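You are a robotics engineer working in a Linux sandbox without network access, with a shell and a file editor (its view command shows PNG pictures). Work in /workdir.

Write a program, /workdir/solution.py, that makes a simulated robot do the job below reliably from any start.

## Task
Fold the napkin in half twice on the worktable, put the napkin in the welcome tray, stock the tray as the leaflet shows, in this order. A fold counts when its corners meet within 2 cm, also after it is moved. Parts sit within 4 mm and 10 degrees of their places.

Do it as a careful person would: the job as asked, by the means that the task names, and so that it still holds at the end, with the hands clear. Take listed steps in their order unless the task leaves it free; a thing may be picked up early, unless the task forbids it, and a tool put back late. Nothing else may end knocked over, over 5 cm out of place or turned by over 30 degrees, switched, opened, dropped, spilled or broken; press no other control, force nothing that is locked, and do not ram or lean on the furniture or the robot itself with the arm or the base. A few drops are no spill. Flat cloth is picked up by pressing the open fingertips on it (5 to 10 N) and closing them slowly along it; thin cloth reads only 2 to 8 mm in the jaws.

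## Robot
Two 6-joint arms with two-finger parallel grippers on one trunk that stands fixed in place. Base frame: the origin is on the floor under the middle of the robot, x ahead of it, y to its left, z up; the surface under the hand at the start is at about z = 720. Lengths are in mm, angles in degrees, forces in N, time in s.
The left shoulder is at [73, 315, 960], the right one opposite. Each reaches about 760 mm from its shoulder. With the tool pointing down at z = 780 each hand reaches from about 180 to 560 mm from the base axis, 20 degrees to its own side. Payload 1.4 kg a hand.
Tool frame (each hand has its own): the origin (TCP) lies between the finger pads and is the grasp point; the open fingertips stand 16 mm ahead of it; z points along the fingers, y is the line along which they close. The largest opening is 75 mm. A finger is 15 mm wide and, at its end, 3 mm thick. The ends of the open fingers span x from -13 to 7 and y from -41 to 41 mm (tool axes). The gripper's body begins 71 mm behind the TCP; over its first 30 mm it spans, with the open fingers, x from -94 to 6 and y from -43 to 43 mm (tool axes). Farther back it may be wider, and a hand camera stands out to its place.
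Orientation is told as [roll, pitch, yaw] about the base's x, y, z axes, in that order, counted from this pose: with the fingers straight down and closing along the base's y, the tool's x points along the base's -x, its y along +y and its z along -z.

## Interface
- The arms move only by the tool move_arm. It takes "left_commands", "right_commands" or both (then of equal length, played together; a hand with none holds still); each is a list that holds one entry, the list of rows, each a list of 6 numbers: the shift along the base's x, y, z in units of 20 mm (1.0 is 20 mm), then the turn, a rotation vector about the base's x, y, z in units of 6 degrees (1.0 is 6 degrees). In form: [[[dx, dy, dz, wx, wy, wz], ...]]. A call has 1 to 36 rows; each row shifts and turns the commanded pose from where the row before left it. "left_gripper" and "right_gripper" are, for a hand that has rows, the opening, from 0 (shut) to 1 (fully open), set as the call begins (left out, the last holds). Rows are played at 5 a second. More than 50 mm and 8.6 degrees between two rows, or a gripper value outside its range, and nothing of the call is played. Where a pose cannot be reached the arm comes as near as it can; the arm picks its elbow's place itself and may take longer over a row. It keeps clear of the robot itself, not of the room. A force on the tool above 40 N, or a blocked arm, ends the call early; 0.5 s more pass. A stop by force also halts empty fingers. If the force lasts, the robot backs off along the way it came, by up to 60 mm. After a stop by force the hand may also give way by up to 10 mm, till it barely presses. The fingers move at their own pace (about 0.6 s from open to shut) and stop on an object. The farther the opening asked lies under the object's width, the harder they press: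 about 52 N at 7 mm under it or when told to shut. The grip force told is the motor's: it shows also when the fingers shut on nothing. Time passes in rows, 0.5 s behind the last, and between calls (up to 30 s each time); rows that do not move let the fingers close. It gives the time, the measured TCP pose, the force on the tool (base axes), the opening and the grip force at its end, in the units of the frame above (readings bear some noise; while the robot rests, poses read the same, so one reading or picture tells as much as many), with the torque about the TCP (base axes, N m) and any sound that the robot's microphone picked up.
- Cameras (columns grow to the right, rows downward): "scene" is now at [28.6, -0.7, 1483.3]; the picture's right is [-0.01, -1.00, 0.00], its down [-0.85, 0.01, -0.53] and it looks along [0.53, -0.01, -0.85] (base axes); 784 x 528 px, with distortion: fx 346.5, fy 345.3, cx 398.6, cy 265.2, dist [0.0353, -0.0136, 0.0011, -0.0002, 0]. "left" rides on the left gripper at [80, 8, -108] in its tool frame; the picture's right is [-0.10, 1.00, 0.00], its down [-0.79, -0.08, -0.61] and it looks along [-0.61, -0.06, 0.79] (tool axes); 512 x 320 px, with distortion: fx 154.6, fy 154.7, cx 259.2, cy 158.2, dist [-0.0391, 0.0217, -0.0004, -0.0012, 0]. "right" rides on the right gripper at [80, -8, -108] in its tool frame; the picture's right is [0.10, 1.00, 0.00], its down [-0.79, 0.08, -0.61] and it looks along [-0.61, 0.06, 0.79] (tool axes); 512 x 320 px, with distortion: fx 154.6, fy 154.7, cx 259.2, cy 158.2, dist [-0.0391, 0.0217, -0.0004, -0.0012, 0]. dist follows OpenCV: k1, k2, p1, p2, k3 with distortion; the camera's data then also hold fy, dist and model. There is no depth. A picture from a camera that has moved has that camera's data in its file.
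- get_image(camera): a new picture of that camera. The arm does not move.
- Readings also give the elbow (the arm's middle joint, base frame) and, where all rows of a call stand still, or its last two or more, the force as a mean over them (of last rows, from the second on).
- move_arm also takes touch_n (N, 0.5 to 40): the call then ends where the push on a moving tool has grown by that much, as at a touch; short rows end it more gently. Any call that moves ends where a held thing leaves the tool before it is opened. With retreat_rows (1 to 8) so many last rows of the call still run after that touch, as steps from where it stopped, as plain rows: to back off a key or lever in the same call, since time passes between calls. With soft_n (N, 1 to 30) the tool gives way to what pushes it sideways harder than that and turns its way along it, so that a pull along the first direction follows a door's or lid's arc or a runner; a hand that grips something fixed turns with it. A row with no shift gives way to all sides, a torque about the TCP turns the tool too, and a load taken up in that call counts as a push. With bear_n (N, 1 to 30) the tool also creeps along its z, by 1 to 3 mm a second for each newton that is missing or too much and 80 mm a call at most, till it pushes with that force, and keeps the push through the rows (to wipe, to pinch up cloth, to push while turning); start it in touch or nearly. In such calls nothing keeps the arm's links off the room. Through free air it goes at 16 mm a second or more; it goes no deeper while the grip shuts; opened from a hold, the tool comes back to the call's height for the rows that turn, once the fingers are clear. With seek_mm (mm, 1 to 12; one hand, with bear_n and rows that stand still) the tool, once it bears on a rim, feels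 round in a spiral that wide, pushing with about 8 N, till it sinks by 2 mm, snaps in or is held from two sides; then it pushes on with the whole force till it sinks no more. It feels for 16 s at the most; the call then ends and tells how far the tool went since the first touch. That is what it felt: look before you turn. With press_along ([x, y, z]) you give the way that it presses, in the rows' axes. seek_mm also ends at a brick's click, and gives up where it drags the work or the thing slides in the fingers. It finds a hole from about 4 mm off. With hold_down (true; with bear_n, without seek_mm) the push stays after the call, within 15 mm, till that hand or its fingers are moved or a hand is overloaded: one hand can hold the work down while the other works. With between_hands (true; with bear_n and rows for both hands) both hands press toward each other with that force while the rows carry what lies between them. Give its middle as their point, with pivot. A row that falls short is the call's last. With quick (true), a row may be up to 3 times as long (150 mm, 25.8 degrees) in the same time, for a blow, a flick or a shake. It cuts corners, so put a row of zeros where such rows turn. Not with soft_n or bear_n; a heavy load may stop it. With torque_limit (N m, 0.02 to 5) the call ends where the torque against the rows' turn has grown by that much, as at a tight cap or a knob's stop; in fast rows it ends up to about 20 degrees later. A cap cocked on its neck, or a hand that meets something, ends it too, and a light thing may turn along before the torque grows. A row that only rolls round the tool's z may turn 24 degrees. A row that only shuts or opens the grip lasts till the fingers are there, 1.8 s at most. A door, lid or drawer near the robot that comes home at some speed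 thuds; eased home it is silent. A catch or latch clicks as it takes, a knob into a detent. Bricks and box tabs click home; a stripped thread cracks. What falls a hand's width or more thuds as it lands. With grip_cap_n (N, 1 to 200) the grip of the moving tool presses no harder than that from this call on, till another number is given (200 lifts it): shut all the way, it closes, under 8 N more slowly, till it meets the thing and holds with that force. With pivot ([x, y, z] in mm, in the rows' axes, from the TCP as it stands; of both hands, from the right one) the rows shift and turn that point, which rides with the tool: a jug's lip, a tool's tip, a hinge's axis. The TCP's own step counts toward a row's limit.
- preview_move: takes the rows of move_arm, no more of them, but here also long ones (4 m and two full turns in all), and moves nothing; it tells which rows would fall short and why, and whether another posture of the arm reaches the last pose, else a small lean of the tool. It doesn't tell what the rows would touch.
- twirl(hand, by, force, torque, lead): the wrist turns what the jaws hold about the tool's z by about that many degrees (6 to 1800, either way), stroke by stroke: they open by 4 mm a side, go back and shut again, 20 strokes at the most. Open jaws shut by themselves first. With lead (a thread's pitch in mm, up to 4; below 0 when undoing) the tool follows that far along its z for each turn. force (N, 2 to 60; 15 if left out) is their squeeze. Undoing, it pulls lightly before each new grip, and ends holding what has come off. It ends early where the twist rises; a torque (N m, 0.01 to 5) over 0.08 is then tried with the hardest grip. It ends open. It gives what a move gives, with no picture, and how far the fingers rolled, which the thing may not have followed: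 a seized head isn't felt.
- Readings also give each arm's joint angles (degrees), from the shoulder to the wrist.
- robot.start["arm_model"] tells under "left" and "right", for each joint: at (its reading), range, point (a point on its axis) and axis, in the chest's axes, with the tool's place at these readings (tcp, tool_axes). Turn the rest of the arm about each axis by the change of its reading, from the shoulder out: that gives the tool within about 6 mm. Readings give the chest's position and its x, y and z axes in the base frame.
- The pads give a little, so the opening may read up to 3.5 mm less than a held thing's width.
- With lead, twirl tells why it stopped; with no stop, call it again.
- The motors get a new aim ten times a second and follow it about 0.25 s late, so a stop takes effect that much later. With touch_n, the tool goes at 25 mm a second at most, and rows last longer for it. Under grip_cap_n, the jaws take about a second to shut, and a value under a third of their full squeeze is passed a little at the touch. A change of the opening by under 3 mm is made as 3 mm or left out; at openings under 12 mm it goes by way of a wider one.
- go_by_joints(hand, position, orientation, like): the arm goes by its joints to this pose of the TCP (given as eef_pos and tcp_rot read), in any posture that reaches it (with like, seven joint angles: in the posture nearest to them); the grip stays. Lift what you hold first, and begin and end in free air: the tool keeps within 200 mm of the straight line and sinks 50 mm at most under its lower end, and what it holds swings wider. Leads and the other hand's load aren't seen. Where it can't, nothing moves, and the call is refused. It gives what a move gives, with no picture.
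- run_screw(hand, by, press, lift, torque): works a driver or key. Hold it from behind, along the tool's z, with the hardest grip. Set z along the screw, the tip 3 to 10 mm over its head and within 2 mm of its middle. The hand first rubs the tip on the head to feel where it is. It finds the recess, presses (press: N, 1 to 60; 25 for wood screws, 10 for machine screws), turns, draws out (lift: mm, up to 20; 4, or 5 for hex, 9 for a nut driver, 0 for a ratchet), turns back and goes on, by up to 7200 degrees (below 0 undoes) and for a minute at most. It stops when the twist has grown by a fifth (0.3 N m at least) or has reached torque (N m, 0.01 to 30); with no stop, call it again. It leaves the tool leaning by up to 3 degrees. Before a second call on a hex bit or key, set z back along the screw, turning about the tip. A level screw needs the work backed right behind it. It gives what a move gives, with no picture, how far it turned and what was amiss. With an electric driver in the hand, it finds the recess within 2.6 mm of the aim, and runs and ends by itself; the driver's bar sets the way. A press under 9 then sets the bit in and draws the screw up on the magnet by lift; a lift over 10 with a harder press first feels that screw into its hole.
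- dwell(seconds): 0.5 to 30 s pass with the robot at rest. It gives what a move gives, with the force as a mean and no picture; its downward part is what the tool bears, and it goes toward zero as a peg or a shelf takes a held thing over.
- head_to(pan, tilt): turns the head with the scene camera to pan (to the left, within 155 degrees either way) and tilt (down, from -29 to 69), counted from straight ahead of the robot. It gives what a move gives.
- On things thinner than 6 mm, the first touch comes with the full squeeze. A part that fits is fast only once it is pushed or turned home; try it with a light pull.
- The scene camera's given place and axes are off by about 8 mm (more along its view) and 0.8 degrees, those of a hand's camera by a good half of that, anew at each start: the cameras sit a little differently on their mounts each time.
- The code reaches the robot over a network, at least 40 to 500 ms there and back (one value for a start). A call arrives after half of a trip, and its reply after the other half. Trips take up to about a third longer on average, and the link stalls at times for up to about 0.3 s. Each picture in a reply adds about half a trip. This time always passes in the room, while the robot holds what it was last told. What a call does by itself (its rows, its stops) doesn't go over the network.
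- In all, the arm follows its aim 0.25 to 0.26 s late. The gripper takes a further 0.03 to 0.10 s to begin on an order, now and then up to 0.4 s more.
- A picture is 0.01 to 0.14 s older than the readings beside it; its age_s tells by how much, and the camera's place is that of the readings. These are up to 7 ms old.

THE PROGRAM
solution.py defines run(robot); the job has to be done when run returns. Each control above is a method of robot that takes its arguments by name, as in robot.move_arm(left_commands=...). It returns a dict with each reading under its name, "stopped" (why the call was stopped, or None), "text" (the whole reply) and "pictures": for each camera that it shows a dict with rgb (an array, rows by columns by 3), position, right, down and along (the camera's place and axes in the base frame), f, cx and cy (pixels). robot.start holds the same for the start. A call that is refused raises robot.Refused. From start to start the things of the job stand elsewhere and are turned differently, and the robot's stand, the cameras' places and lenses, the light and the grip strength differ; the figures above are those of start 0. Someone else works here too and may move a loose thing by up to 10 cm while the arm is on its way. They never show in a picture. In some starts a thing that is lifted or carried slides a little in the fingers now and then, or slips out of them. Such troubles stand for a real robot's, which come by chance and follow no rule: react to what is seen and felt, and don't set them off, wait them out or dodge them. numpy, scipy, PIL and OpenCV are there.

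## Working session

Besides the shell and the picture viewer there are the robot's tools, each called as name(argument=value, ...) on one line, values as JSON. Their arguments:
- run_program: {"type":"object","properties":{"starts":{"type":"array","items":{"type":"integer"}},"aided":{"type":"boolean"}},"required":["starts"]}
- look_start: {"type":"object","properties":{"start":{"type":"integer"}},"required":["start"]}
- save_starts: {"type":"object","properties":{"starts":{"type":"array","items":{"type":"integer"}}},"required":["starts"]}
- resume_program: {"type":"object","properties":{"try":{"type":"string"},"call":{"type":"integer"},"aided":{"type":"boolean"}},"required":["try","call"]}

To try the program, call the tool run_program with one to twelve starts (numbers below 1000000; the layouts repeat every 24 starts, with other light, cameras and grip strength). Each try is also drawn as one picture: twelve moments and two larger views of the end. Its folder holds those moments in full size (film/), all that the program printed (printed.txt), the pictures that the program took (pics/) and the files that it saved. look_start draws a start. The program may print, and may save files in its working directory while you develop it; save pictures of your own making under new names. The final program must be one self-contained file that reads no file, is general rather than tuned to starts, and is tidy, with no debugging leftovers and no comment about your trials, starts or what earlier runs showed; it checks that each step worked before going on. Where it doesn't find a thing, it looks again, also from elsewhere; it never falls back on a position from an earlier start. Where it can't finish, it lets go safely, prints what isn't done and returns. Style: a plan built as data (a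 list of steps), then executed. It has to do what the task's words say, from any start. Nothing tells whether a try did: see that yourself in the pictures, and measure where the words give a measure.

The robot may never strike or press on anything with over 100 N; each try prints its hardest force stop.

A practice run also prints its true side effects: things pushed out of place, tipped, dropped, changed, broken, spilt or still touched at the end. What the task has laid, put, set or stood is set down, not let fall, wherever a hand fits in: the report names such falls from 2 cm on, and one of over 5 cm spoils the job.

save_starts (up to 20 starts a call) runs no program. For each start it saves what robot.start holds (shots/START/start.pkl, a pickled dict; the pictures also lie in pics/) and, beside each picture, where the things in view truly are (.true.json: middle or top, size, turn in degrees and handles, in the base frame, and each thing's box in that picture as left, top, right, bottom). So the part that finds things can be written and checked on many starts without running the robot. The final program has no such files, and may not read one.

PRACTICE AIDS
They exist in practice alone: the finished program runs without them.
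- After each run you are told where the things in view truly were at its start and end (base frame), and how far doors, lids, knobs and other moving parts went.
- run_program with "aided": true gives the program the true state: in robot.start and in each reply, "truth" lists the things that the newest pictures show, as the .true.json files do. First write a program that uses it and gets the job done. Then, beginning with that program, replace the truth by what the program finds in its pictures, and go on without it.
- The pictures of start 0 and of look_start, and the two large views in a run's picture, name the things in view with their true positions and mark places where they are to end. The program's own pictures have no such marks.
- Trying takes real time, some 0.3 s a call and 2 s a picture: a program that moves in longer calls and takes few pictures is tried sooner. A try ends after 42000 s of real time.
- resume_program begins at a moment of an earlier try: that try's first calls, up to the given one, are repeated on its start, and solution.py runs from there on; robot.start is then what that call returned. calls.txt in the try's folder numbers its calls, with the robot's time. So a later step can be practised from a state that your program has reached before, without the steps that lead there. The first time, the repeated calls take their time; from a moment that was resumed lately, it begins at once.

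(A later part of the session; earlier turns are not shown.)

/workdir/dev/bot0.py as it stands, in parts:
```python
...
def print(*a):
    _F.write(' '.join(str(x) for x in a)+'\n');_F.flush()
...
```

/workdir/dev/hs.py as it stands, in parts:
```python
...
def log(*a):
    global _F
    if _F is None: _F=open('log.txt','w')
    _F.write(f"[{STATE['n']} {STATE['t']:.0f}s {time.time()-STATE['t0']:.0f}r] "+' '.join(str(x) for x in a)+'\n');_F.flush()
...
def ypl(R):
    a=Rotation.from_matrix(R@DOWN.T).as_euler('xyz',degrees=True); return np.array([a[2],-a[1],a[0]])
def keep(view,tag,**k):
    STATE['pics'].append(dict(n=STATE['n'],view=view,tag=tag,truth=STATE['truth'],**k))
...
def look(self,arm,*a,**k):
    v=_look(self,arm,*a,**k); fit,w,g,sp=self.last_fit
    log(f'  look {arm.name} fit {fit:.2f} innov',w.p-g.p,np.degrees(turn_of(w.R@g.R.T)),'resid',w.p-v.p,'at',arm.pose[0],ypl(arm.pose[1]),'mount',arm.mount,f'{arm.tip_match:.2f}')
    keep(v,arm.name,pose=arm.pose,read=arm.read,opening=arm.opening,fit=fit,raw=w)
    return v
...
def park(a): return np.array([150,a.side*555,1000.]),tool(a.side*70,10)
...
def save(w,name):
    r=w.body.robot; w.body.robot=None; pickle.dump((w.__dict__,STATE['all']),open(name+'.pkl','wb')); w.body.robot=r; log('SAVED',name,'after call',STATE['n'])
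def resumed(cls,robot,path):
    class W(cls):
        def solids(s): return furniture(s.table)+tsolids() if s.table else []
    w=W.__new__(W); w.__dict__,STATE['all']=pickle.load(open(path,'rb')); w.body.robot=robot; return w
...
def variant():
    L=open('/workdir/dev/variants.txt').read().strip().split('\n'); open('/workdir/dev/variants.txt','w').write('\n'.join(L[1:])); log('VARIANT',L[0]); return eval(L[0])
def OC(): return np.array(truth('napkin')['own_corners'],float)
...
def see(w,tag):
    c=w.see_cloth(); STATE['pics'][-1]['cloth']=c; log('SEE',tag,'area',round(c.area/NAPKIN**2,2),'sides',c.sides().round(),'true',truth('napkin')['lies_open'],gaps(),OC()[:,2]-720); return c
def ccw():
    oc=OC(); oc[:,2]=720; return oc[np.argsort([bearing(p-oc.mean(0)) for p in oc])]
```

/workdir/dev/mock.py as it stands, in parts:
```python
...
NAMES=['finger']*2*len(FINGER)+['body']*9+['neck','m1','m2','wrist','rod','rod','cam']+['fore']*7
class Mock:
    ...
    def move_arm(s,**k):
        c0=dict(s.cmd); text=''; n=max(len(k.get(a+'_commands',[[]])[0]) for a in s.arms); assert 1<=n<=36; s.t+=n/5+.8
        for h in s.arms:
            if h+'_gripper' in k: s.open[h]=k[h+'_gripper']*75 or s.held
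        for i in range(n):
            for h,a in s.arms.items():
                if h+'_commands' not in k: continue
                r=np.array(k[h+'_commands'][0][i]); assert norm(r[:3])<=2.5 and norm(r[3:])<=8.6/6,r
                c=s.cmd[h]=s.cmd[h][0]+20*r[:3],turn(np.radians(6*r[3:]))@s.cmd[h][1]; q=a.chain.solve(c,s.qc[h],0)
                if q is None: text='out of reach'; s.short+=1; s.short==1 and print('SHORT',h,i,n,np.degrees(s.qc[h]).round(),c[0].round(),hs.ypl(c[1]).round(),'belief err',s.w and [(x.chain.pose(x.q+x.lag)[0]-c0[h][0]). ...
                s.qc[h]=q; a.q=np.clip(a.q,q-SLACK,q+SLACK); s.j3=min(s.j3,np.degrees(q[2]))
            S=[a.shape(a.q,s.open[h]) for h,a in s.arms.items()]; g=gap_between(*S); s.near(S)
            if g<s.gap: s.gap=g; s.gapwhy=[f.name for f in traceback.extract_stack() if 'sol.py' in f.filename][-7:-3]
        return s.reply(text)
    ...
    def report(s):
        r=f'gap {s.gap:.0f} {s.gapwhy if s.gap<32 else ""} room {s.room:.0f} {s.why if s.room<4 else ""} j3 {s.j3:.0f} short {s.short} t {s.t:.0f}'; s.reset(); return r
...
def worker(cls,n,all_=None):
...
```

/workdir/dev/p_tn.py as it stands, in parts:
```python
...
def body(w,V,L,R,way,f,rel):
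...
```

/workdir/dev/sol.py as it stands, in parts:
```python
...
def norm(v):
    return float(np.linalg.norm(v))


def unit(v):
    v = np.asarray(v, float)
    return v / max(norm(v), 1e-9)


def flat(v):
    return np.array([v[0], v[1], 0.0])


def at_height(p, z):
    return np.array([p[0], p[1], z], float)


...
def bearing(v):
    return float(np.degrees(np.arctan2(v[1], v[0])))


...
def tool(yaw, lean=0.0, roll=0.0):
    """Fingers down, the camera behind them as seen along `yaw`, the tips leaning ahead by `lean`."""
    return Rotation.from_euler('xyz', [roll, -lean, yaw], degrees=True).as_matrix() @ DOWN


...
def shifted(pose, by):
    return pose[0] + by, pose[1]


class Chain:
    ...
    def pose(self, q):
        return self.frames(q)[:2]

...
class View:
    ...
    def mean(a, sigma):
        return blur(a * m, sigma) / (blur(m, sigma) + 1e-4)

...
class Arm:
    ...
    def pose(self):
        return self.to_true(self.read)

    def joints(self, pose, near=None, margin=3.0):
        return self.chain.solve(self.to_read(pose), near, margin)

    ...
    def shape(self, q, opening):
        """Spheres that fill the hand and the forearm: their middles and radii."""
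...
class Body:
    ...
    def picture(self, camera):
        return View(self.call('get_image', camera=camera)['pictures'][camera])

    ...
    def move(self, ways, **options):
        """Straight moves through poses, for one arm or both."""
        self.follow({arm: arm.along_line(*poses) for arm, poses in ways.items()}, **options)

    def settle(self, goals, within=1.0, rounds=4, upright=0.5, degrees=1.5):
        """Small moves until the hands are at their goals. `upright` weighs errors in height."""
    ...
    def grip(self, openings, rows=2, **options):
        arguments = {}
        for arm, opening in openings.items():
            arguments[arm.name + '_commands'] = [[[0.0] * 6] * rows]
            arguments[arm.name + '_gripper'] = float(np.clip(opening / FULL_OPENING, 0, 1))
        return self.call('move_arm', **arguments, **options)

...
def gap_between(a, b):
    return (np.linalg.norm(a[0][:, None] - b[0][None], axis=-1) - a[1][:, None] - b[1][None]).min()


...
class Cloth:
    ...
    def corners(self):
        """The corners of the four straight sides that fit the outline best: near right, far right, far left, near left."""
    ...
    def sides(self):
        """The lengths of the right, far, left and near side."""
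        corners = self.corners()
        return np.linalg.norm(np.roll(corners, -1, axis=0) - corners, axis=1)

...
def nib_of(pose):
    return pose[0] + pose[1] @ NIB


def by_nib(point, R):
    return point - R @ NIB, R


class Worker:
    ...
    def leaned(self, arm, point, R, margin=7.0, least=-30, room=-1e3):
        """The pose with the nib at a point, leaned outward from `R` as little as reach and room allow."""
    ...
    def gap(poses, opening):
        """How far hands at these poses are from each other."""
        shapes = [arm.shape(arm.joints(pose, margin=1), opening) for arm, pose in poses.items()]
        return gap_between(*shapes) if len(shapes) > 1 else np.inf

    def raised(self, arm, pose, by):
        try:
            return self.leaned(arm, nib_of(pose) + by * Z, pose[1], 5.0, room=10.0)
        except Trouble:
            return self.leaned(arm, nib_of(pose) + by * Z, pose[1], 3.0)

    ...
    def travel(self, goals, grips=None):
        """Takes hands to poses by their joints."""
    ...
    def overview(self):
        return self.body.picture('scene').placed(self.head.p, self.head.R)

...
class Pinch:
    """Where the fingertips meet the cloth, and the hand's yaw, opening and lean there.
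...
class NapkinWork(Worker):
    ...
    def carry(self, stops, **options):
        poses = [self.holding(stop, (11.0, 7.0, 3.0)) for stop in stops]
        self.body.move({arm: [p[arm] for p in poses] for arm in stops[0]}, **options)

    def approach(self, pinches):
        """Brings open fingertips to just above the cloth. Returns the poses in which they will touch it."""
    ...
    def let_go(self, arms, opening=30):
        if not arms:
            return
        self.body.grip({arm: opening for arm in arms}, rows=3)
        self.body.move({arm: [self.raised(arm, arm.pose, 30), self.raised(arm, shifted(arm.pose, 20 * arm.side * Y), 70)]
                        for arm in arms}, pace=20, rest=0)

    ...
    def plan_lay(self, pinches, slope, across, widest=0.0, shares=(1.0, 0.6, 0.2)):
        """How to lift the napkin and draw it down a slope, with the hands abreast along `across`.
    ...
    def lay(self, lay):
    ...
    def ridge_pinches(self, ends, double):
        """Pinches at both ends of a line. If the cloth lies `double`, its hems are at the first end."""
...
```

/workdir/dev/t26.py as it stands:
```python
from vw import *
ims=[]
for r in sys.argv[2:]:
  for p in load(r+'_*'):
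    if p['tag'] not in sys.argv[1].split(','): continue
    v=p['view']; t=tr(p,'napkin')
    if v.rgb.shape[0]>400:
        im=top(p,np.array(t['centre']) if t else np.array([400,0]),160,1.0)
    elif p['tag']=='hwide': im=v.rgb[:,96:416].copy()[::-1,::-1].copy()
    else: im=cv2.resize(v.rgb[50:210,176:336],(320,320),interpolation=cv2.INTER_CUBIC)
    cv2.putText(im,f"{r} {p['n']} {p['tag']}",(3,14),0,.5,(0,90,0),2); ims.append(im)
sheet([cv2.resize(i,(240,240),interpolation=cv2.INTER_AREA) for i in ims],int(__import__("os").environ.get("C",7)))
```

resume_program(try="019_start136", call=78, aided=true)

```text
start 136: the program ran to its end; ended at 262 s after 43 calls; force stops 0; side effects: none; picture: runs/036_start136/film.png
truly, at the start (base frame, mm): napkin middle [407.0, 40.0, 742.0], its own corners [[412.0, 38.0, 720.0], [453.0, -40.0, 725.0], [351.0, 6.0, 721.0], [414.0, 132.0, 721.0]], 20% lying open; worktable top [610.0, -5.0, 720.0], turned -90.0 degrees; welcome tray top [545.0, -390.0, 726.0], turned 104.0 degrees; welcome tray middle [483.0, -405.0, 734.0], turned 104.0 degrees; schnapps flask middle [539.0, 496.0, 740.0], turned 2.0 degrees; cranberry jam jar middle [551.0, 266.0, 753.0], turned 166.0 degrees; apricot jam jar middle [261.0, 265.0, 753.0], turned -21.0 degrees; little honey jar middle [445.0, 290.0, 753.0], turned -90.0 degrees; pewter cup middle [278.0, 411.0, 751.0], turned 143.0 degrees; pewter cup middle [370.0, 370.0, 751.0], turned -90.0 degrees; souvenir cow bell middle [370.0, 290.0, 757.0], turned -90.0 degrees; wooden heart middle [267.0, 329.0, 759.0], turned -140.0 degrees; pantry board middle [410.0, 330.0, 724.0], turned -90.0 degrees
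truly, at the end (base frame, mm): napkin middle [340.0, -37.0, 726.0], its own corners [[298.0, -133.0, 730.0], [243.0, 64.0, 721.0], [281.0, -133.0, 725.0], [276.0, -129.0, 733.0]], 33% lying open; worktable top [610.0, -5.0, 720.0], turned -90.0 degrees; welcome tray top [545.0, -390.0, 726.0], turned 104.0 degrees; welcome tray middle [483.0, -405.0, 734.0], turned 104.0 degrees; schnapps flask middle [539.0, 496.0, 740.0], turned 2.0 degrees; cranberry jam jar middle [551.0, 266.0, 753.0], turned 166.0 degrees; apricot jam jar middle [261.0, 265.0, 753.0], turned -21.0 degrees; little honey jar middle [445.0, 290.0, 753.0], turned -90.0 degrees; pewter cup middle [278.0, 411.0, 751.0], turned 143.0 degrees; pewter cup middle [370.0, 370.0, 751.0], turned -90.0 degrees; souvenir cow bell middle [370.0, 290.0, 757.0], turned -90.0 degrees; wooden heart middle [267.0, 329.0, 759.0], turned -140.0 degrees
```

```bash
cd /workdir/dev && grep -v "look\|NAP\|grip" ../runs/036*/log.txt | cut -c1-150; C=6 python3 t26.py scene,hup 036
```

```text
[0 0s 0r] VARIANT dict(src='019_start136',pw=20,d=48,op=50,roll=50,at=52,depth=24,land=72,h=70,end=10)
[1 0s 1r] SEE half area 0.51 sides [147. 292. 147. 287.] true 0.5 [7, 9, 290, 290, 294, 286] [10.  8.  5. 12.]
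[1 0s 1r] gap 39.609993440039105
[9 203s 18r] down [301.6 137.6 718.6] [437.3 131.2 718.2]
[10 205s 25r] pushed [394.7 136.5 717.5]
[12 205s 27r] REL pushed 0.0 [[-6, -3, 2], [-4, 3, 1], [289, 4, 5], [286, -1, 12]]
[21 223s 49r] REL arch 50.5 [[-4, -11, 5], [-2, -5, 3], [289, 4, 5], [286, -1, 12]]
[26 229s 53r] tip [ 0.7 14.1  3.2]
[28 232s 58r] tip [ -4.6 -23.4   1.6]
[30 234s 66r] REL shut 1.5 [[25, -6, 37], [2, -4, 11], [289, 4, 5], [286, -1, 12]]
[32 237s 76r] REL q1 1.5 [[65, 14, 87], [2, -4, 11], [289, 4, 5], [285, -1, 12]]
[36 243s 100r] REL end 1.5 [[280, 16, 14], [93, -38, 1], [289, 4, 5], [285, -1, 13]]
[37 243s 101r] end [70.  20.4 13.2] [-0.6  8.  -1.8]
[43 262s 134r] SEE fold2 area 0.34 sides [184. 219. 127. 156.] true 0.33 [205, 10, 201, 23, 18, 196] [10.  1.  5. 13.]
[43 262s 134r] REL final 16.5 [[289, 21, 10], [93, -38, 1], [289, 4, 5], [285, -1, 13]]
[43 262s 134r] SAVED quarter after call 43
```

View /workdir/dev/a.png

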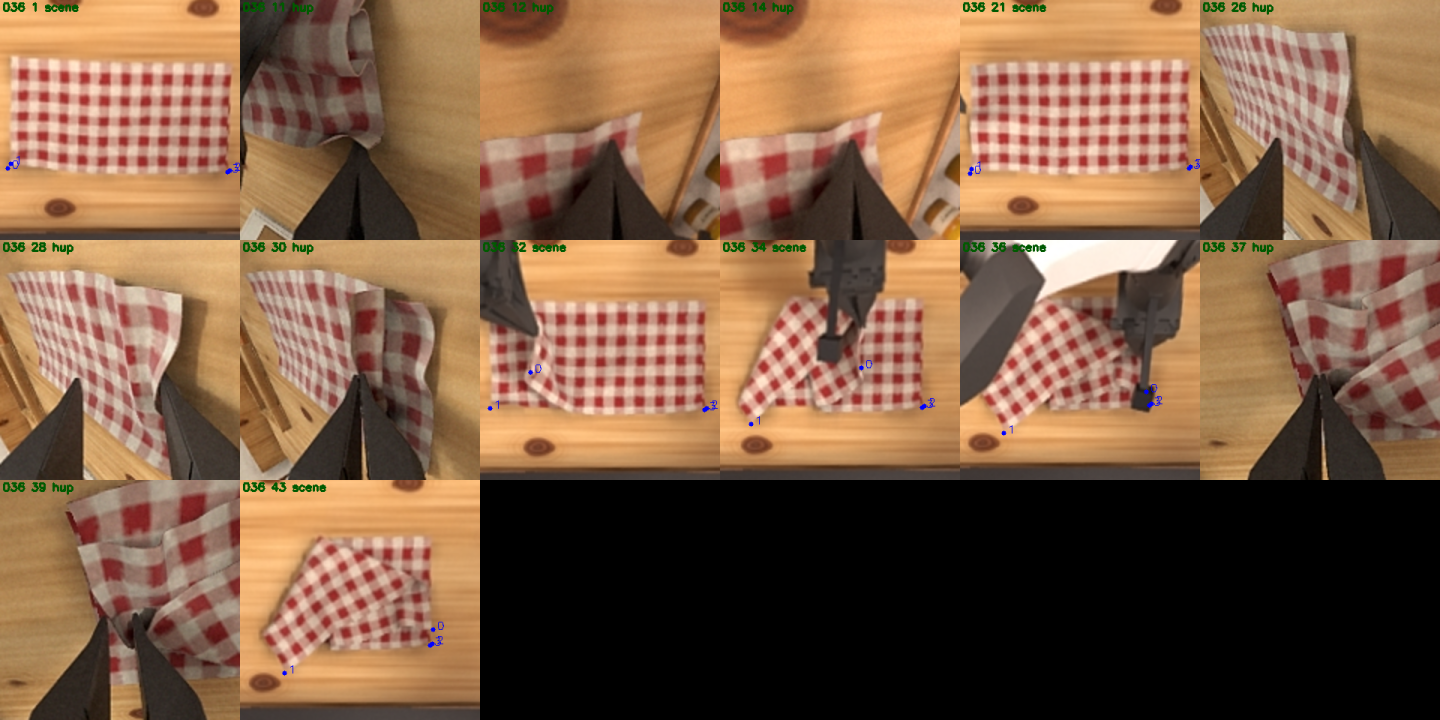

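```bash
cd /workdir/dev
cat > p_p1.py <<'E'
import sys; sys.path.insert(0,'/workdir/dev')
from hs import *
def pic(w,a,tag='hup'): keep(w.body.picture(a.name),tag)
def by_tip(p,R,op,s=-1): return p-R@np.array([0,s*(op/2+2),16.]),R
def tip(a,s=-1): return a.pose[0]+a.pose[1]@np.array([0,s*(a.opening/2+2),16.])
def fold1(w,C,end):
    a,b,c,d=C; R=a+143*unit(b-a); L=d+143*unit(c-d); P=w.ridge_pinches([L,R],False)[0]; apart=norm(P[w.left].grasp-P[w.right].grasp); start=end+195*X
    w.lay(w.plan_lay(P,[start+175*Z,start+150*Z,end+7*Z],Y,apart+10,[None]))
def fold2(w,V,S,way,f,rel,target):
    """S: closed corner at the right hem; way: along the strip; f: towards the open edge"""
    A,B=w.left,w.right; yaw=bearing(f); op=V['aop']
    p=S+V['ain']*way+(V['adeep']-op/2)*f; pa=by_nib(p,tool(yaw-90,V['alean']))
    w.travel({A:w.raised(A,pa,60)},{A:op}); w.look(A); h={A:shifted(pa,12*Z)}; w.body.move({A:[h[A]]},pace=18); w.body.settle(h,within=1.5,rounds=3)
    w.body.move({A:[shifted(pa,-V['press']*Z)]},pace=8,pressing=True); n0=nib_of(A.pose); log('down',n0-p); pic(w,A)
    w.body.move({A:[shifted(A.pose,V['draw']*f)]},pace=6,pressing=True); log('drawn',nib_of(A.pose)-n0); pic(w,A); rel('drawn')
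    w.body.grip({A:0},rows=7,grip_cap_n=60); log('shut',A.opening,nib_of(A.pose)-n0); pic(w,A); rel('ashut')
    top=shifted(pa,(op/2+V['afwd'])*f+V['ah']*Z); w.body.move({A:[top]},pace=12)
    op=V['op']; T=tool(yaw,0,V['roll']); mid=S+V['at']*f; out=by_tip(mid-22*way+V['z']*Z,T,op); inn=by_tip(mid+V['depth']*way+V['z']*Z,T,op)
    log('gap',w.gap({A:top,B:inn},op))
    w.travel({B:shifted(out,-25*way+40*Z)},{B:op}); w.look(B); w.overview(); rel('lifted')
    w.body.move({B:[out]},pace=12); w.body.settle({B:out},within=1.5,rounds=3,upright=1); pic(w,B); log('tip',tip(B)-mid)
    w.body.move({B:[inn]},pace=8); pic(w,B); log('tip',tip(B)-mid)
    w.body.move({A:[shifted(pa,V['aback']*f+V['alow']*Z)]},pace=12); w.body.grip({A:20},rows=3); w.body.move({A:[w.raised(A,shifted(A.pose,20*way),50)]},pace=15); w.park(A); pic(w,B); rel('lies')
    w.body.grip({B:0},rows=6,grip_cap_n=60); pic(w,B); s=nib_of(B.pose); rel('shut')
    w.carry([{B:(at_height(s-V['drag']*way,765),T)}],pace=12,loaded=True); w.overview(); rel('drag'); s=nib_of(B.pose)
    e=target()-V['back']*way; stops=[]
    for t in np.linspace(0,1,9)[1:]:
        stops.append({B:(at_height(s+(e-s)*(1-np.cos(np.pi*t))/2,s[2]+(734-s[2])*t+V['h']*np.sin(np.pi*t)),tool(yaw,0,V['roll']-(V['roll']+V['end'])*t))})
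    w.carry(stops[:5],pace=15,loaded=True); w.overview(); w.carry(stops[5:],pace=15,loaded=True); w.overview(); rel('end'); pic(w,B); log('end',nib_of(B.pose)-e,ypl(B.pose[1]))
    w.body.grip({B:16},rows=3); pic(w,B); w.body.move({B:[w.raised(B,shifted(B.pose,22*way),10),w.raised(B,shifted(B.pose,35*way),60)]},pace=10)
@guarded
def run(robot):
    V=variant()
    if V['src'].startswith('018'):
        w=resumed(NapkinWork,robot,f'/workdir/runs/{V["src"]}/flat.pkl'); see(w,'flat'); fold1(w,ccw(),np.array(V['place'])); cl=see(w,'half'); save(w,'half')
    else: w=resumed(NapkinWork,robot,f'/workdir/runs/{V["src"]}/half.pkl'); cl=see(w,'half')
    S,F,G,H=cl.corners(); way=unit(H-S+G-F); f=np.cross(way,Z); C=ccw(); C=C[np.argsort(C[:,1])]; S=S+way*((C[:2].mean(0)-S)@way)
    def rel(tag): log('REL',tag,w.right.opening,((OC()-S)@np.array([way,f,Z]).T).round().astype(int).tolist())
    def target():
        C=ccw(); return C[np.argsort(C[:,1])][2:].mean(0)-(146-V['at'])*f
    rel('start'); fold2(w,V,S,way,f,rel,target); see(w,'fold2'); rel('final'); save(w,'quarter')
E
cat > t29.py <<'E'
from mock import *
import p_p1 as P,sys
P.log=print; P.pic=lambda *a:None; V=eval(open('variants.txt').readline())
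w,m=worker(NapkinWork,136); w.overview=lambda:None; w.park()
e=np.array(V['place']); P.fold1(w,np.array([[245,-120,720.],[530,-120,720],[530,165,720],[245,165,720]]),e); w.park(); print(m.report())
S=e-144*Y
P.fold2(w,V,S,Y,X,lambda t:print(t,m.report()),lambda:S+(288-V['drag'])*Y+72*X)
E
echo "dict(src='018_start136',place=[270,-25,720.],aop=36,ain=22,adeep=28,alean=20,press=12,draw=17,afwd=10,ah=65,aback=10,alow=25,op=40,roll=50,at=74,z=3,depth=24,drag=40,back=16,h=65,end=10)" > variants.txt; python3 t29.py
```

```text
Traceback (most recent call last):
  File "/workdir/dev/t29.py", line 5, in <module>
    e=np.array(V['place']); P.fold1(w,np.array([[245,-120,720.],[530,-120,720],[530,165,720],[245,165,720]]),e); w.park(); print(m.report())
                            ~~~~~~~^^^^^^^^^^^^^^^^^^^^^^^^^^^^^^^^^^^^^^^^^^^^^^^^^^^^^^^^^^^^^^^^^^^^^^^^^^^^
  File "/workdir/dev/p_p1.py", line 8, in fold1
    w.lay(w.plan_lay(P,[start+175*Z,start+150*Z,end+7*Z],Y,apart+10,[None]))
    ~~~~~^^^^^^^^^^^^^^^^^^^^^^^^^^^^^^^^^^^^^^^^^^^^^^^^^^^^^^^^^^^^^^^^^^^
  File "/workdir/dev/sol.py", line 1189, in lay
    HOOK('plan', lay.pinches)
                 ^^^^^^^^^^^
AttributeError: 'NoneType' object has no attribute 'pinches'
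```

```bash
cd /workdir/dev && python3 - <<'E'
from mock import *
w,m=worker(NapkinWork,136); w.park()
a,b,c,d=np.array([[245,-120,720.],[530,-120,720],[530,165,720],[245,165,720]])
R=a+143*unit(b-a); L=d+143*unit(c-d); P=w.ridge_pinches([L,R],False)[0]; print(P)
for x in (270,300,340,400,465,500):
  for z in (727,800,870,895):
    for arm in w.arms:
        try: p=w.leaned(arm,np.array([x,-25+arm.side*127,z]),P[arm].pose[1],11,-30,6); print(hs.ypl(p[1]).round(),end=' ')
        except Trouble as e: print('none',end=' ')
  print(x)
E
```

```text
{<sol.Arm object at 0x7f64d1433ed0>: Pinch(point=array([388., 148., 720.]), yaw=90.0, opening=44, draw=None, lean=0, cost=0.0), <sol.Arm object at 0x7f64eade3360>: Pinch(point=array([ 388., -103.,  720.]), yaw=90.0, opening=44, draw=None, lean=5, cost=0.020411977962571746)}
none [90.  5.  0.] none [90.  5.  0.] none [90.  5.  0.] none [90.  5.  0.] 270
none [90.  5.  0.] none [90.  5.  0.] none [90.  5.  0.] none [90.  5.  0.] 300
none [90.  5.  0.] none [90.  5.  0.] none [90.  5.  0.] none [90.  5.  0.] 340
none [90.  5.  0.] none [90.  5.  0.] none [90.  5.  0.] none [90.  5.  0.] 400
none [90.  5.  0.] none [90.  5.  0.] none [90.  5.  0.] none [90.  5.  0.] 465
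none [90.  5.  0.] none [90.  5.  0.] none [90.  5.  0.] none [90.  7. -5.] 500
```

```bash
cd /workdir/dev && python3 - <<'E'
s=open('p_p1.py').read()
s=s.replace("P=w.ridge_pinches([L,R],False)[0];","u=unit(R-L); P={w.left:Pinch(L+17*u,bearing(u),44),w.right:Pinch(R-17*u,bearing(-u),44)};")
open('p_p1.py','w').write(s)
E
python3 t29.py; cp p_p1.py ../solution.py
```

```text
gap 24 ['lay', 'pinch', 'approach', 'travel'] room 40  j3 74 short 0 t 43
down [ -0.   0. -12.]
drawn [17.  0. -0.]
drawn gap 211  room 65  j3 59 short 0 t 58
shut 1.5 [17.  0. -0.]
ashut gap 298  room 82  j3 72 short 0 t 60
gap 2.9876329730350477
lifted gap -2 ['travel'] room 50  j3 65 short 0 t 71
tip [ -0. -22.   3.]
tip [ 0. 24.  3.]
lies gap 0 [] room 29  j3 65 short 0 t 89
shut gap 540  room 64  j3 123 short 0 t 91
drag gap 542  room 52  j3 119 short 0 t 93
end gap 357  room 64  j3 37 short 0 t 100
end [-0. -0. 14.] [  0.   0. -10.]
```

```bash
cd /workdir/dev && python3 - <<'E'
from mock import *
from p_p1 import by_tip
w,m=worker(NapkinWork,136); A,B=w.left,w.right
S=np.array([270,-169,720.])
for ah in (65,85):
 for yaw,lean,roll in [(-90,20,0),(-90,35,0),(-90,45,0),(-90,60,0),(-90,45,20),(-90,45,-20),(-60,45,0),(-45,45,0)]:
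  o=[]
  for op,r in ((40,50),(30,50),(30,60)):
    pa=by_nib(S+22*Y+38*X+ah*Z,tool(yaw,lean,roll)); pb=by_tip(S+74*X+24*Y+3*Z,tool(0,0,r),op)
    qa,qb=A.joints(pa),B.joints(pb)
    if qa is None or qb is None: o.append('--'); continue
    a,b=A.shape(qa,3),B.shape(qb,op); D=np.linalg.norm(a[0][:,None]-b[0][None],axis=-1)-a[1][:,None]-b[1][None]; i,j=np.unravel_index(D.argmin(),D.shape); o.append(f'{D.min():.0f} {NAMES[i]}/{NAMES[j]}')
  print(ah,yaw,lean,roll,o)
E
```

```text
65 -90 20 0 ['21 finger/finger', '24 finger/finger', '27 finger/finger']
65 -90 35 0 ['23 finger/finger', '24 finger/finger', '27 finger/finger']
65 -90 45 0 ['23 finger/finger', '25 finger/finger', '27 finger/finger']
65 -90 60 0 ['24 finger/finger', '25 finger/finger', '27 finger/finger']
65 -90 45 20 ['24 finger/finger', '25 finger/finger', '28 finger/finger']
65 -90 45 -20 ['18 finger/finger', '23 finger/finger', '27 finger/finger']
65 -60 45 0 ['22 finger/finger', '24 finger/finger', '27 finger/finger']
65 -45 45 0 ['22 finger/finger', '25 finger/finger', '28 finger/finger']
85 -90 20 0 ['25 finger/finger', '29 finger/finger', '36 finger/finger']
85 -90 35 0 ['25 finger/finger', '29 finger/finger', '36 finger/finger']
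85 -90 45 0 ['26 finger/finger', '30 finger/finger', '37 finger/finger']
85 -90 60 0 ['26 finger/finger', '30 finger/finger', '37 finger/finger']
85 -90 45 20 ['26 finger/finger', '30 finger/finger', '37 finger/finger']
85 -90 45 -20 ['24 finger/finger', '30 finger/finger', '36 finger/finger']
85 -60 45 0 ['25 finger/finger', '30 finger/finger', '37 finger/finger']
85 -45 45 0 ['26 finger/finger', '30 finger/finger', '38 finger/finger']
```

```bash
cd /workdir/dev && python3 - <<'E'
s=open('mock.py').read()
s=s.replace("s.gap=g; s.gapwhy=[f.name for f in traceback.extract_stack() if 'sol.py' in f.filename][-7:-3]","s.gap=g; a,b=S; D=np.linalg.norm(a[0][:,None]-b[0][None],axis=-1)-a[1][:,None]-b[1][None]; i_,j_=np.unravel_index(D.argmin(),D.shape); s.gapwhy=[NAMES[i_],NAMES[j_],a[0][i_].round()]+[f'{f.name}:{f.lineno}' for f in traceback.extract_stack()][-8:-4]")
open('mock.py','w').write(s)
s=open('p_p1.py').read()
s=s.replace("shifted(out,-25*way+40*Z)","shifted(out,-70*way+50*Z)")
open('p_p1.py','w').write(s)
E
sed -i 's/op=40,roll=50/op=32,roll=55/; s/ah=65/ah=75/' variants.txt; python3 t29.py | grep gap
```

```text
gap 24 ['m1', 'm1', array([ 389.,   77., 1028.]), 'pinch:1120', 'approach:1108', 'travel:960', 'follow:655'] room 40  j3 74 short 0 t 43
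drawn gap 211  room 65  j3 59 short 0 t 58
ashut gap 298  room 82  j3 72 short 0 t 60
gap 15.537890210286143
lifted gap 32 ['finger', 'finger', array([ 320., -202.,  893.]), '<module>:7', 'fold2:20', 'travel:960', 'follow:655'] room 44  j3 65 short 0 t 68
lies gap 15 ['finger', 'cam', array([ 269., -202.,  843.]), '<module>:7', 'fold2:23', 'gr:100'] room 16  j3 65 short 0 t 88
shut gap 551  room 52  j3 122 short 0 t 90
drag gap 553  room 41  j3 117 short 0 t 92
end gap 358  room 54  j3 37 short 0 t 99
```

```bash
cd /workdir/dev && python3 - <<'E'
s=open('p_p1.py').read()
s=s.replace("top=shifted(pa,(op/2+V['afwd'])*f+V['ah']*Z);","pa=by_nib(p,tool(yaw-90,V['alean']+20)); top=shifted(pa,(op/2+V['afwd'])*f+V['ah']*Z);")
open('p_p1.py','w').write(s)
E
python3 t29.py | grep gap | cut -c1-80; cp p_p1.py ../solution.py
```

```text
gap 24 ['m1', 'm1', array([ 389.,   77., 1028.]), 'pinch:1120', 'approach:1108',
drawn gap 211  room 65  j3 59 short 0 t 58
ashut gap 298  room 82  j3 72 short 0 t 60
gap 16.203357223631652
lifted gap 69  room 44  j3 75 short 0 t 68
lies gap 29 ['finger', 'finger', array([ 311., -150.,  796.]), '<module>:7', 'fo
shut gap 551  room 52  j3 122 short 0 t 90
drag gap 553  room 41  j3 117 short 0 t 92
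end gap 358  room 54  j3 37 short 0 t 99
```

resume_program(try="018_start136", call=57, aided=true)

```text
start 136: the program ran to its end; ended at 271 s after 63 calls; force stops 0; side effects: none; picture: runs/037_start136/film.png
truly, at the start (base frame, mm): napkin middle [407.0, 40.0, 742.0], its own corners [[412.0, 38.0, 720.0], [453.0, -40.0, 725.0], [351.0, 6.0, 721.0], [414.0, 132.0, 721.0]], 20% lying open; worktable top [610.0, -5.0, 720.0], turned -90.0 degrees; welcome tray top [545.0, -390.0, 726.0], turned 104.0 degrees; welcome tray middle [483.0, -405.0, 734.0], turned 104.0 degrees; schnapps flask middle [539.0, 496.0, 740.0], turned 2.0 degrees; cranberry jam jar middle [551.0, 266.0, 753.0], turned 166.0 degrees; apricot jam jar middle [261.0, 265.0, 753.0], turned -21.0 degrees; little honey jar middle [445.0, 290.0, 753.0], turned -90.0 degrees; pewter cup middle [278.0, 411.0, 751.0], turned 143.0 degrees; pewter cup middle [370.0, 370.0, 751.0], turned -90.0 degrees; souvenir cow bell middle [370.0, 290.0, 757.0], turned -90.0 degrees; wooden heart middle [267.0, 329.0, 759.0], turned -140.0 degrees; pantry board middle [410.0, 330.0, 724.0], turned -90.0 degrees
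truly, at the end (base frame, mm): napkin middle [323.0, 2.0, 728.0], its own corners [[393.0, 75.0, 721.0], [395.0, 72.0, 721.0], [366.0, 28.0, 722.0], [371.0, 88.0, 723.0]], 24% lying open; worktable top [610.0, -5.0, 720.0], turned -90.0 degrees; welcome tray top [545.0, -390.0, 726.0], turned 104.0 degrees; welcome tray middle [483.0, -405.0, 734.0], turned 104.0 degrees; schnapps flask middle [539.0, 496.0, 740.0], turned 2.0 degrees; cranberry jam jar middle [551.0, 266.0, 753.0], turned 166.0 degrees; apricot jam jar middle [261.0, 265.0, 753.0], turned -21.0 degrees; little honey jar middle [445.0, 290.0, 753.0], turned -90.0 degrees; pewter cup middle [278.0, 411.0, 751.0], turned 143.0 degrees; pewter cup middle [370.0, 370.0, 751.0], turned -90.0 degrees; souvenir cow bell middle [370.0, 290.0, 757.0], turned -90.0 degrees; wooden heart middle [267.0, 329.0, 759.0], turned -140.0 degrees
```

```bash
cd /workdir/dev && grep -v "look\|NAP\|grip" ../runs/037*/log.txt | cut -c1-150; C=6 python3 t26.py scene,hup 037
```

```text
[0 0s 0r] VARIANT dict(src='018_start136',place=[270,-25,720.],aop=36,ain=22,adeep=28,alean=20,press=12,draw=17,afwd=10,ah=75,aback=10,alow=25,op=32,r
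[1 0s 2r] SEE flat area 0.94 sides [280. 270. 278. 289.] true 0.94 [282, 281, 269, 292, 401, 394] [ 1.  1. 11.  4.]
[19 187s 118r] SEE half area 0.48 sides [140. 285. 140. 288.] true 0.5 [4, 9, 287, 292, 290, 289] [1. 1. 9. 1.]
[19 187s 118r] SAVED half after call 19
[19 187s 118r] REL start 29.8 [[291, 140, 1], [288, 142, 1], [1, 137, 9], [-1, 134, 1]]
[27 204s 139r] down [ 1.7 -4.1 -2.3]
[29 206s 149r] drawn [18.1 -5.   0.2]
[30 206s 150r] REL drawn 29.8 [[291, 137, 1], [288, 139, 1], [5, 153, 10], [3, 150, 1]]
[31 209s 164r] shut 1.8 [20.2 -5.3  0.2]
[32 209s 166r] REL ashut 29.8 [[290, 136, 1], [288, 138, 1], [3, 152, 10], [1, 150, 1]]
[33 212s 178r] gap 16.198738878091046
[36 217s 200r] REL lifted 32.8 [[278, 137, 1], [275, 138, 1], [-16, 128, 7], [-15, 126, 1]]
[40 223s 221r] tip [  0.3 -21.6   1.3]
[42 226s 234r] tip [ 1.6 24.1  1.5]
[48 240s 285r] REL lies 31.8 [[275, 137, 1], [273, 139, 1], [11, 133, 35], [-3, 110, 25]]
[50 247s 309r] REL shut 2.0 [[275, 137, 1], [273, 139, 1], [16, 133, 38], [5, 111, 35]]
[52 250s 318r] REL drag 2.0 [[249, 140, 1], [246, 141, 1], [-15, 129, 63], [-30, 120, 56]]
[56 258s 353r] REL end 2.0 [[245, 139, 1], [242, 140, 1], [198, 111, 2], [235, 118, 39]]
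[57 258s 355r] end [ 4.4  0.3 18.1] [ 1.2  0.5 -9.6]
[63 270s 377r] SEE fold2 area 0.24 sides [150. 138. 134. 140.] true 0.24 [4, 60, 53, 26, 54, 29] [1. 1. 2. 3.]
[63 270s 377r] REL final 16.0 [[245, 139, 1], [242, 141, 1], [198, 112, 2], [258, 118, 3]]
[63 270s 377r] SAVED quarter after call 63
```

View /workdir/dev/a.png

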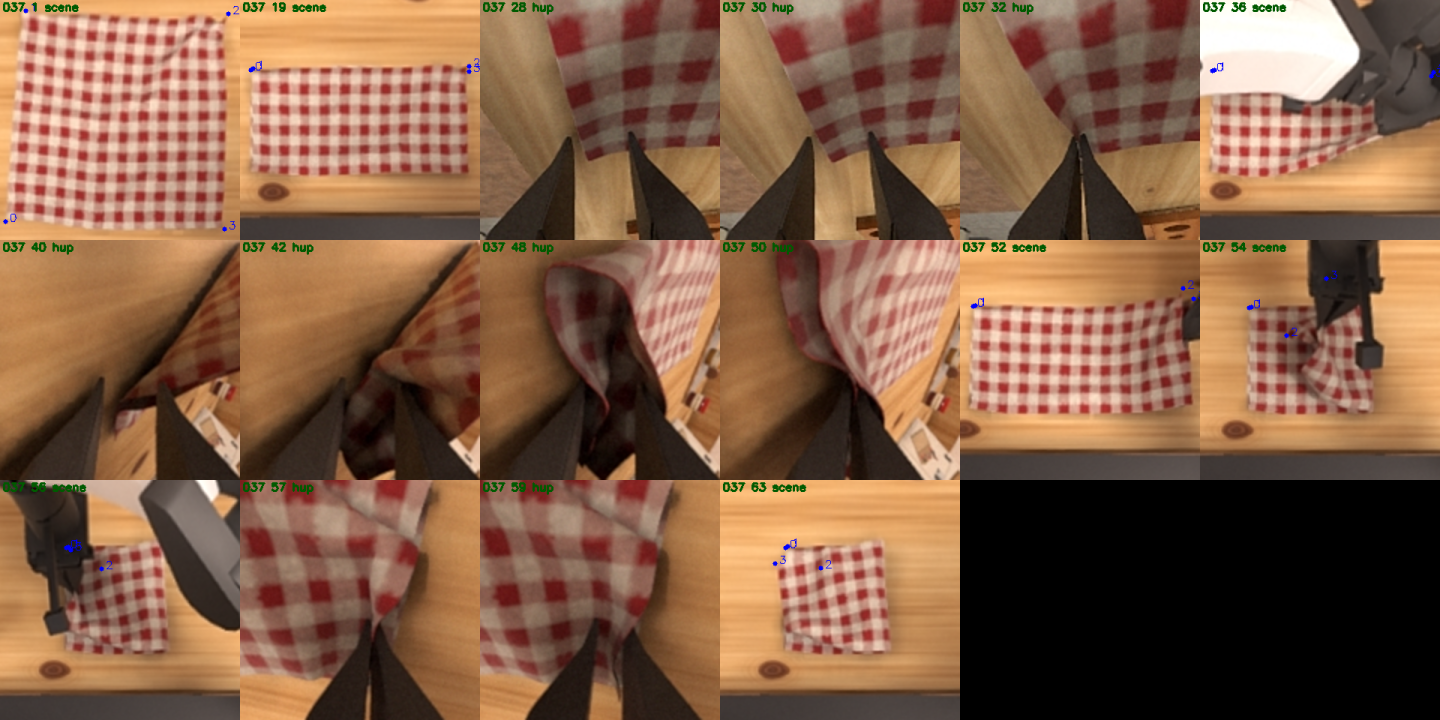

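```bash
cd /workdir/dev
cat > p_gt.py <<'E'
import sys; sys.path.insert(0,'/workdir/dev')
from hs import *
def pic(w,a,tag='hup'): keep(w.body.picture(a.name),tag)
def fold2(w,V,o,c,rel):
    u=unit(c-o); A,B=w.right,w.left
    P={A:Pinch(c-V['ain']*u,bearing(-u),V['aop'],lean=V['lean']),B:Pinch(o+V['bin']*u,bearing(u),V['bop'],lean=V['lean'])}
    log('gap',w.gap({a:p.pose for a,p in P.items()},40))
    poses=w.approach(P); g={B:shifted(poses[B],V['z']*Z)}
    w.body.move({A:[shifted(poses[A],-V['press']*Z)]},pace=10,pressing=True); w.body.grip({A:0},rows=7,grip_cap_n=60)
    w.body.settle(g,within=1.0,rounds=3,upright=1.5); log('A',A.opening,nib_of(A.pose)-P[A].point,'B',nib_of(B.pose)-P[B].point); pic(w,B); rel('ashut')
    w.body.move({A:[shifted(poses[A],V['h']*Z-V['fwd']*u)]},pace=10); pic(w,B); pic(w,A); rel('tent')
    w.body.grip({B:0},rows=7,grip_cap_n=60); pic(w,B); log('B',B.opening); rel('bshut')
    mid=(P[A].point+P[B].point)/2; way=V['side']*np.cross(u,Z)*np.sign(np.cross(u,Z)[0]); end=mid+V['end']*way; start=end-195*way
    half=(norm(P[A].point-P[B].point)-V['slack'])/2
    def stop(p): return {a:(p+s*half*u,poses[a][1]) for a,s in ((A,1),(B,-1))}
    w.carry([stop(mid+V['h']*Z)],pace=10); pic(w,B); rel('level')
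    w.carry([stop(mid+140*Z),stop(start+175*Z)],pace=20,rest=3); w.overview(); rel('hang'); pic(w,B); pic(w,A)
    w.carry([stop(start+150*Z)],pace=20,rest=3,loaded=True); w.carry([stop(end+9*Z)],pace=20,loaded=True); w.let_go([A,B])
@guarded
def run(robot):
    V=variant(); w=resumed(NapkinWork,robot,f'/workdir/runs/{V["src"]}/half.pkl'); cl=see(w,'half')
    C=cl.corners(); k=int(cl.sides()[0]>cl.sides()[1]); C=np.roll(C,k,axis=0); o,c=sorted([(C[1]+C[2])/2,(C[3]+C[0])/2],key=lambda p:p@w.way); u=unit(c-o)
    def rel(tag): log('REL',tag,((OC()-o)@np.array([np.cross(Z,u),u,Z]).T).round().astype(int).tolist())
    log(o,c); rel('start'); fold2(w,V,o,c,rel); see(w,'fold2'); rel('final'); save(w,'quarter')
E
cat > t29.py <<'E'
from mock import *
import p_gt as P,sys
P.log=print; P.pic=lambda *a:None; V=eval(open('variants.txt').readline())
w,m=worker(NapkinWork,136); w.overview=lambda:None; w.park()
P.fold2(w,V,np.array([432,42,720.]),np.array([452,-100,720.]),lambda t:print(t,m.report()[:110])); print(m.report())
E
echo "dict(src='029_start136',aop=44,ain=15,bop=36,bin=17,z=9,press=16,h=65,fwd=10,lean=25,side=1,end=50,slack=2)" > variants.txt; python3 t29.py; grep PLAN ../runs/034*/log.txt
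```

```text
gap -2.9539051050134866
A 1.5 [ -0.  -0. -16.] B [-0.4  0.3  9.1]
ashut gap -3 ['finger', 'finger', array([413., -25., 919.]), 'fold2:8', 'approach:1108', 'travel:960', 'follow:655']
tent gap 1 ['body', 'finger', array([439.,  -7., 855.]), '<module>:5', 'fold2:11', 'move:661', 'follow:655'] room 7
B 1.5
bshut gap 13 ['body', 'finger', array([439.,  -7., 855.]), '<module>:5', 'fold2:12', 'gr:100'] room 99  j3 92 short 
level gap 12 ['body', 'finger', array([436.,  -6., 858.]), 'fold2:16', 'carry:1104', 'move:661', 'follow:655'] room 
hang gap 47  room 89  j3 122 short 0 t 34
gap 46  room 48  j3 114 short 0 t 43
[1 0s 129r] PLAN [(-82.92395694505089, -25), (-82.92395694505086, 40)]
```

```bash
cd /workdir/dev && python3 - <<'E'
from mock import *
w,m=worker(NapkinWork,136); A,B=w.right,w.left
for x,y in ((440,-29),(370,0),(470,0),(470,-80),(470,80)):
  out=[]
  for ya,yb in ((90,-90),(-90,-90),(90,90),(-90,90)):
    best=[]
    for la in range(0,50,5):
      for lb in range(0,50,5):
        Ra=tool(ya,la*np.sign(ya)); Rb=tool(yb,-lb*np.sign(yb)); g=[]
        for h in (0,65):
            qa=A.joints(by_nib(np.array([x,y-56,720.+h]),Ra),margin=6); qb=B.joints(by_nib(np.array([x,y+56,729.]),Rb),margin=6)
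            g.append(-99 if qa is None or qb is None else gap_between(A.shape(qa,44 if h==0 else 3),B.shape(qb,36)))
        if min(g)>32: best.append((max(la,lb),la+lb,la,lb))
    out.append(((ya,yb),min(best)[2:] if best else None))
  print(x,y,out)
E
```

```text
440 -29 [((90, -90), (35, 35)), ((-90, -90), (30, 25)), ((90, 90), None), ((-90, 90), None)]
370 0 [((90, -90), (35, 35)), ((-90, -90), (35, 20)), ((90, 90), (25, 35)), ((-90, 90), (35, 35))]
470 0 [((90, -90), (35, 35)), ((-90, -90), (30, 25)), ((90, 90), (30, 30)), ((-90, 90), (25, 30))]
470 -80 [((90, -90), (35, 35)), ((-90, -90), (30, 25)), ((90, 90), None), ((-90, 90), None)]
470 80 [((90, -90), (35, 35)), ((-90, -90), None), ((90, 90), (30, 30)), ((-90, 90), None)]
```

```bash
cd /workdir/dev && sed -i 's/lean=25/lean=36/' variants.txt; python3 t29.py | cut -c1-90; cp p_gt.py ../solution.py
```

```text
gap 37.6856073594106
A 1.5 [ -0.1  -0.  -16.1] B [-0.4  0.2  9.1]
ashut gap 37  room 45  j3 81 short 0 t 21
tent gap 37  room 46  j3 91 short 0 t 24
B 1.5
bshut gap 48  room 74  j3 103 short 0 t 26
level gap 47  room 76  j3 93 short 0 t 29
hang gap 56  room 90  j3 99 short 0 t 33
gap 54  room 40  j3 89 short 0 t 42
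```

resume_program(try="029_start136", call=79, aided=true)

```text
start 136: the program ran to its end; ended at 249 s after 30 calls; force stops 0; side effects: none; picture: runs/038_start136/film.png
truly, at the start (base frame, mm): napkin middle [407.0, 40.0, 742.0], its own corners [[412.0, 38.0, 720.0], [453.0, -40.0, 725.0], [351.0, 6.0, 721.0], [414.0, 132.0, 721.0]], 20% lying open; worktable top [610.0, -5.0, 720.0], turned -90.0 degrees; welcome tray top [545.0, -390.0, 726.0], turned 104.0 degrees; welcome tray middle [483.0, -405.0, 734.0], turned 104.0 degrees; schnapps flask middle [539.0, 496.0, 740.0], turned 2.0 degrees; cranberry jam jar middle [551.0, 266.0, 753.0], turned 166.0 degrees; apricot jam jar middle [261.0, 265.0, 753.0], turned -21.0 degrees; little honey jar middle [445.0, 290.0, 753.0], turned -90.0 degrees; pewter cup middle [278.0, 411.0, 751.0], turned 143.0 degrees; pewter cup middle [370.0, 370.0, 751.0], turned -90.0 degrees; souvenir cow bell middle [370.0, 290.0, 757.0], turned -90.0 degrees; wooden heart middle [267.0, 329.0, 759.0], turned -140.0 degrees; pantry board middle [410.0, 330.0, 724.0], turned -90.0 degrees
truly, at the end (base frame, mm): napkin middle [449.0, -30.0, 728.0], its own corners [[394.0, 35.0, 721.0], [388.0, 8.0, 721.0], [367.0, 37.0, 721.0], [369.0, 37.0, 726.0]], 26% lying open; worktable top [610.0, -5.0, 720.0], turned -90.0 degrees; welcome tray top [545.0, -390.0, 726.0], turned 104.0 degrees; welcome tray middle [483.0, -405.0, 734.0], turned 104.0 degrees; schnapps flask middle [539.0, 496.0, 740.0], turned 2.0 degrees; cranberry jam jar middle [551.0, 266.0, 753.0], turned 166.0 degrees; apricot jam jar middle [261.0, 265.0, 753.0], turned -21.0 degrees; little honey jar middle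 [445.0, 290.0, 753.0], turned -90.0 degrees; pewter cup middle [278.0, 411.0, 751.0], turned 143.0 degrees; pewter cup middle [370.0, 370.0, 751.0], turned -90.0 degrees; souvenir cow bell middle [370.0, 290.0, 757.0], turned -90.0 degrees; wooden heart middle [267.0, 329.0, 759.0], turned -140.0 degrees
```

```bash
cd /workdir/dev && grep -v "look\|NAP\|grip" ../runs/038*/log.txt | cut -c1-150; C=6 python3 t26.py scene,hup 038
```

```text
[0 0s 0r] VARIANT dict(src='029_start136',aop=44,ain=15,bop=36,bin=17,z=9,press=16,h=65,fwd=10,lean=36,side=1,end=50,slack=2)
[1 0s 1r] SEE half area 0.5 sides [295. 143. 284. 144.] true 0.49 [8, 10, 288, 289, 294, 282] [ 2.  3.  4. 11.]
[1 0s 1r] [433.3  47.2 720. ] [450.8 -95.  720. ]
[1 0s 1r] REL start [[146, 2, 2], [139, 6, 3], [-149, 9, 4], [-143, 4, 11]]
[1 0s 1r] gap 37.61940436851856
[11 216s 89r] A 3.2 [ 9.5 11.9  2.4] B [-0.8  0.3  9.1]
[12 216s 90r] REL ashut [[149, 4, 2], [143, 7, 2], [-140, 26, 4], [-137, 21, 10]]
[15 219s 113r] REL tent [[123, 35, 2], [117, 37, 2], [-131, 33, 4], [-128, 28, 10]]
[17 222s 132r] B 2.5
[17 222s 132r] REL bshut [[113, 24, 1], [109, 33, 1], [-117, 26, 2], [-118, 23, 8]]
[19 225s 154r] REL level [[76, -6, 1], [74, 5, 1], [-90, 5, 3], [-86, 2, 8]]
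[21 229s 193r] REL hang [[-148, 14, 75], [-140, 26, 74], [-183, 13, 77], [-191, 14, 87]]
[30 248s 256r] SEE fold2 area 0.27 sides [139. 151. 157. 151.] true 0.26 [28, 5, 36, 26, 27, 35] [1. 1. 1. 6.]
[30 248s 256r] REL final [[-40, 7, 1], [-50, 33, 1], [-67, 2, 1], [-65, 2, 6]]
[30 248s 256r] SAVED quarter after call 30
```

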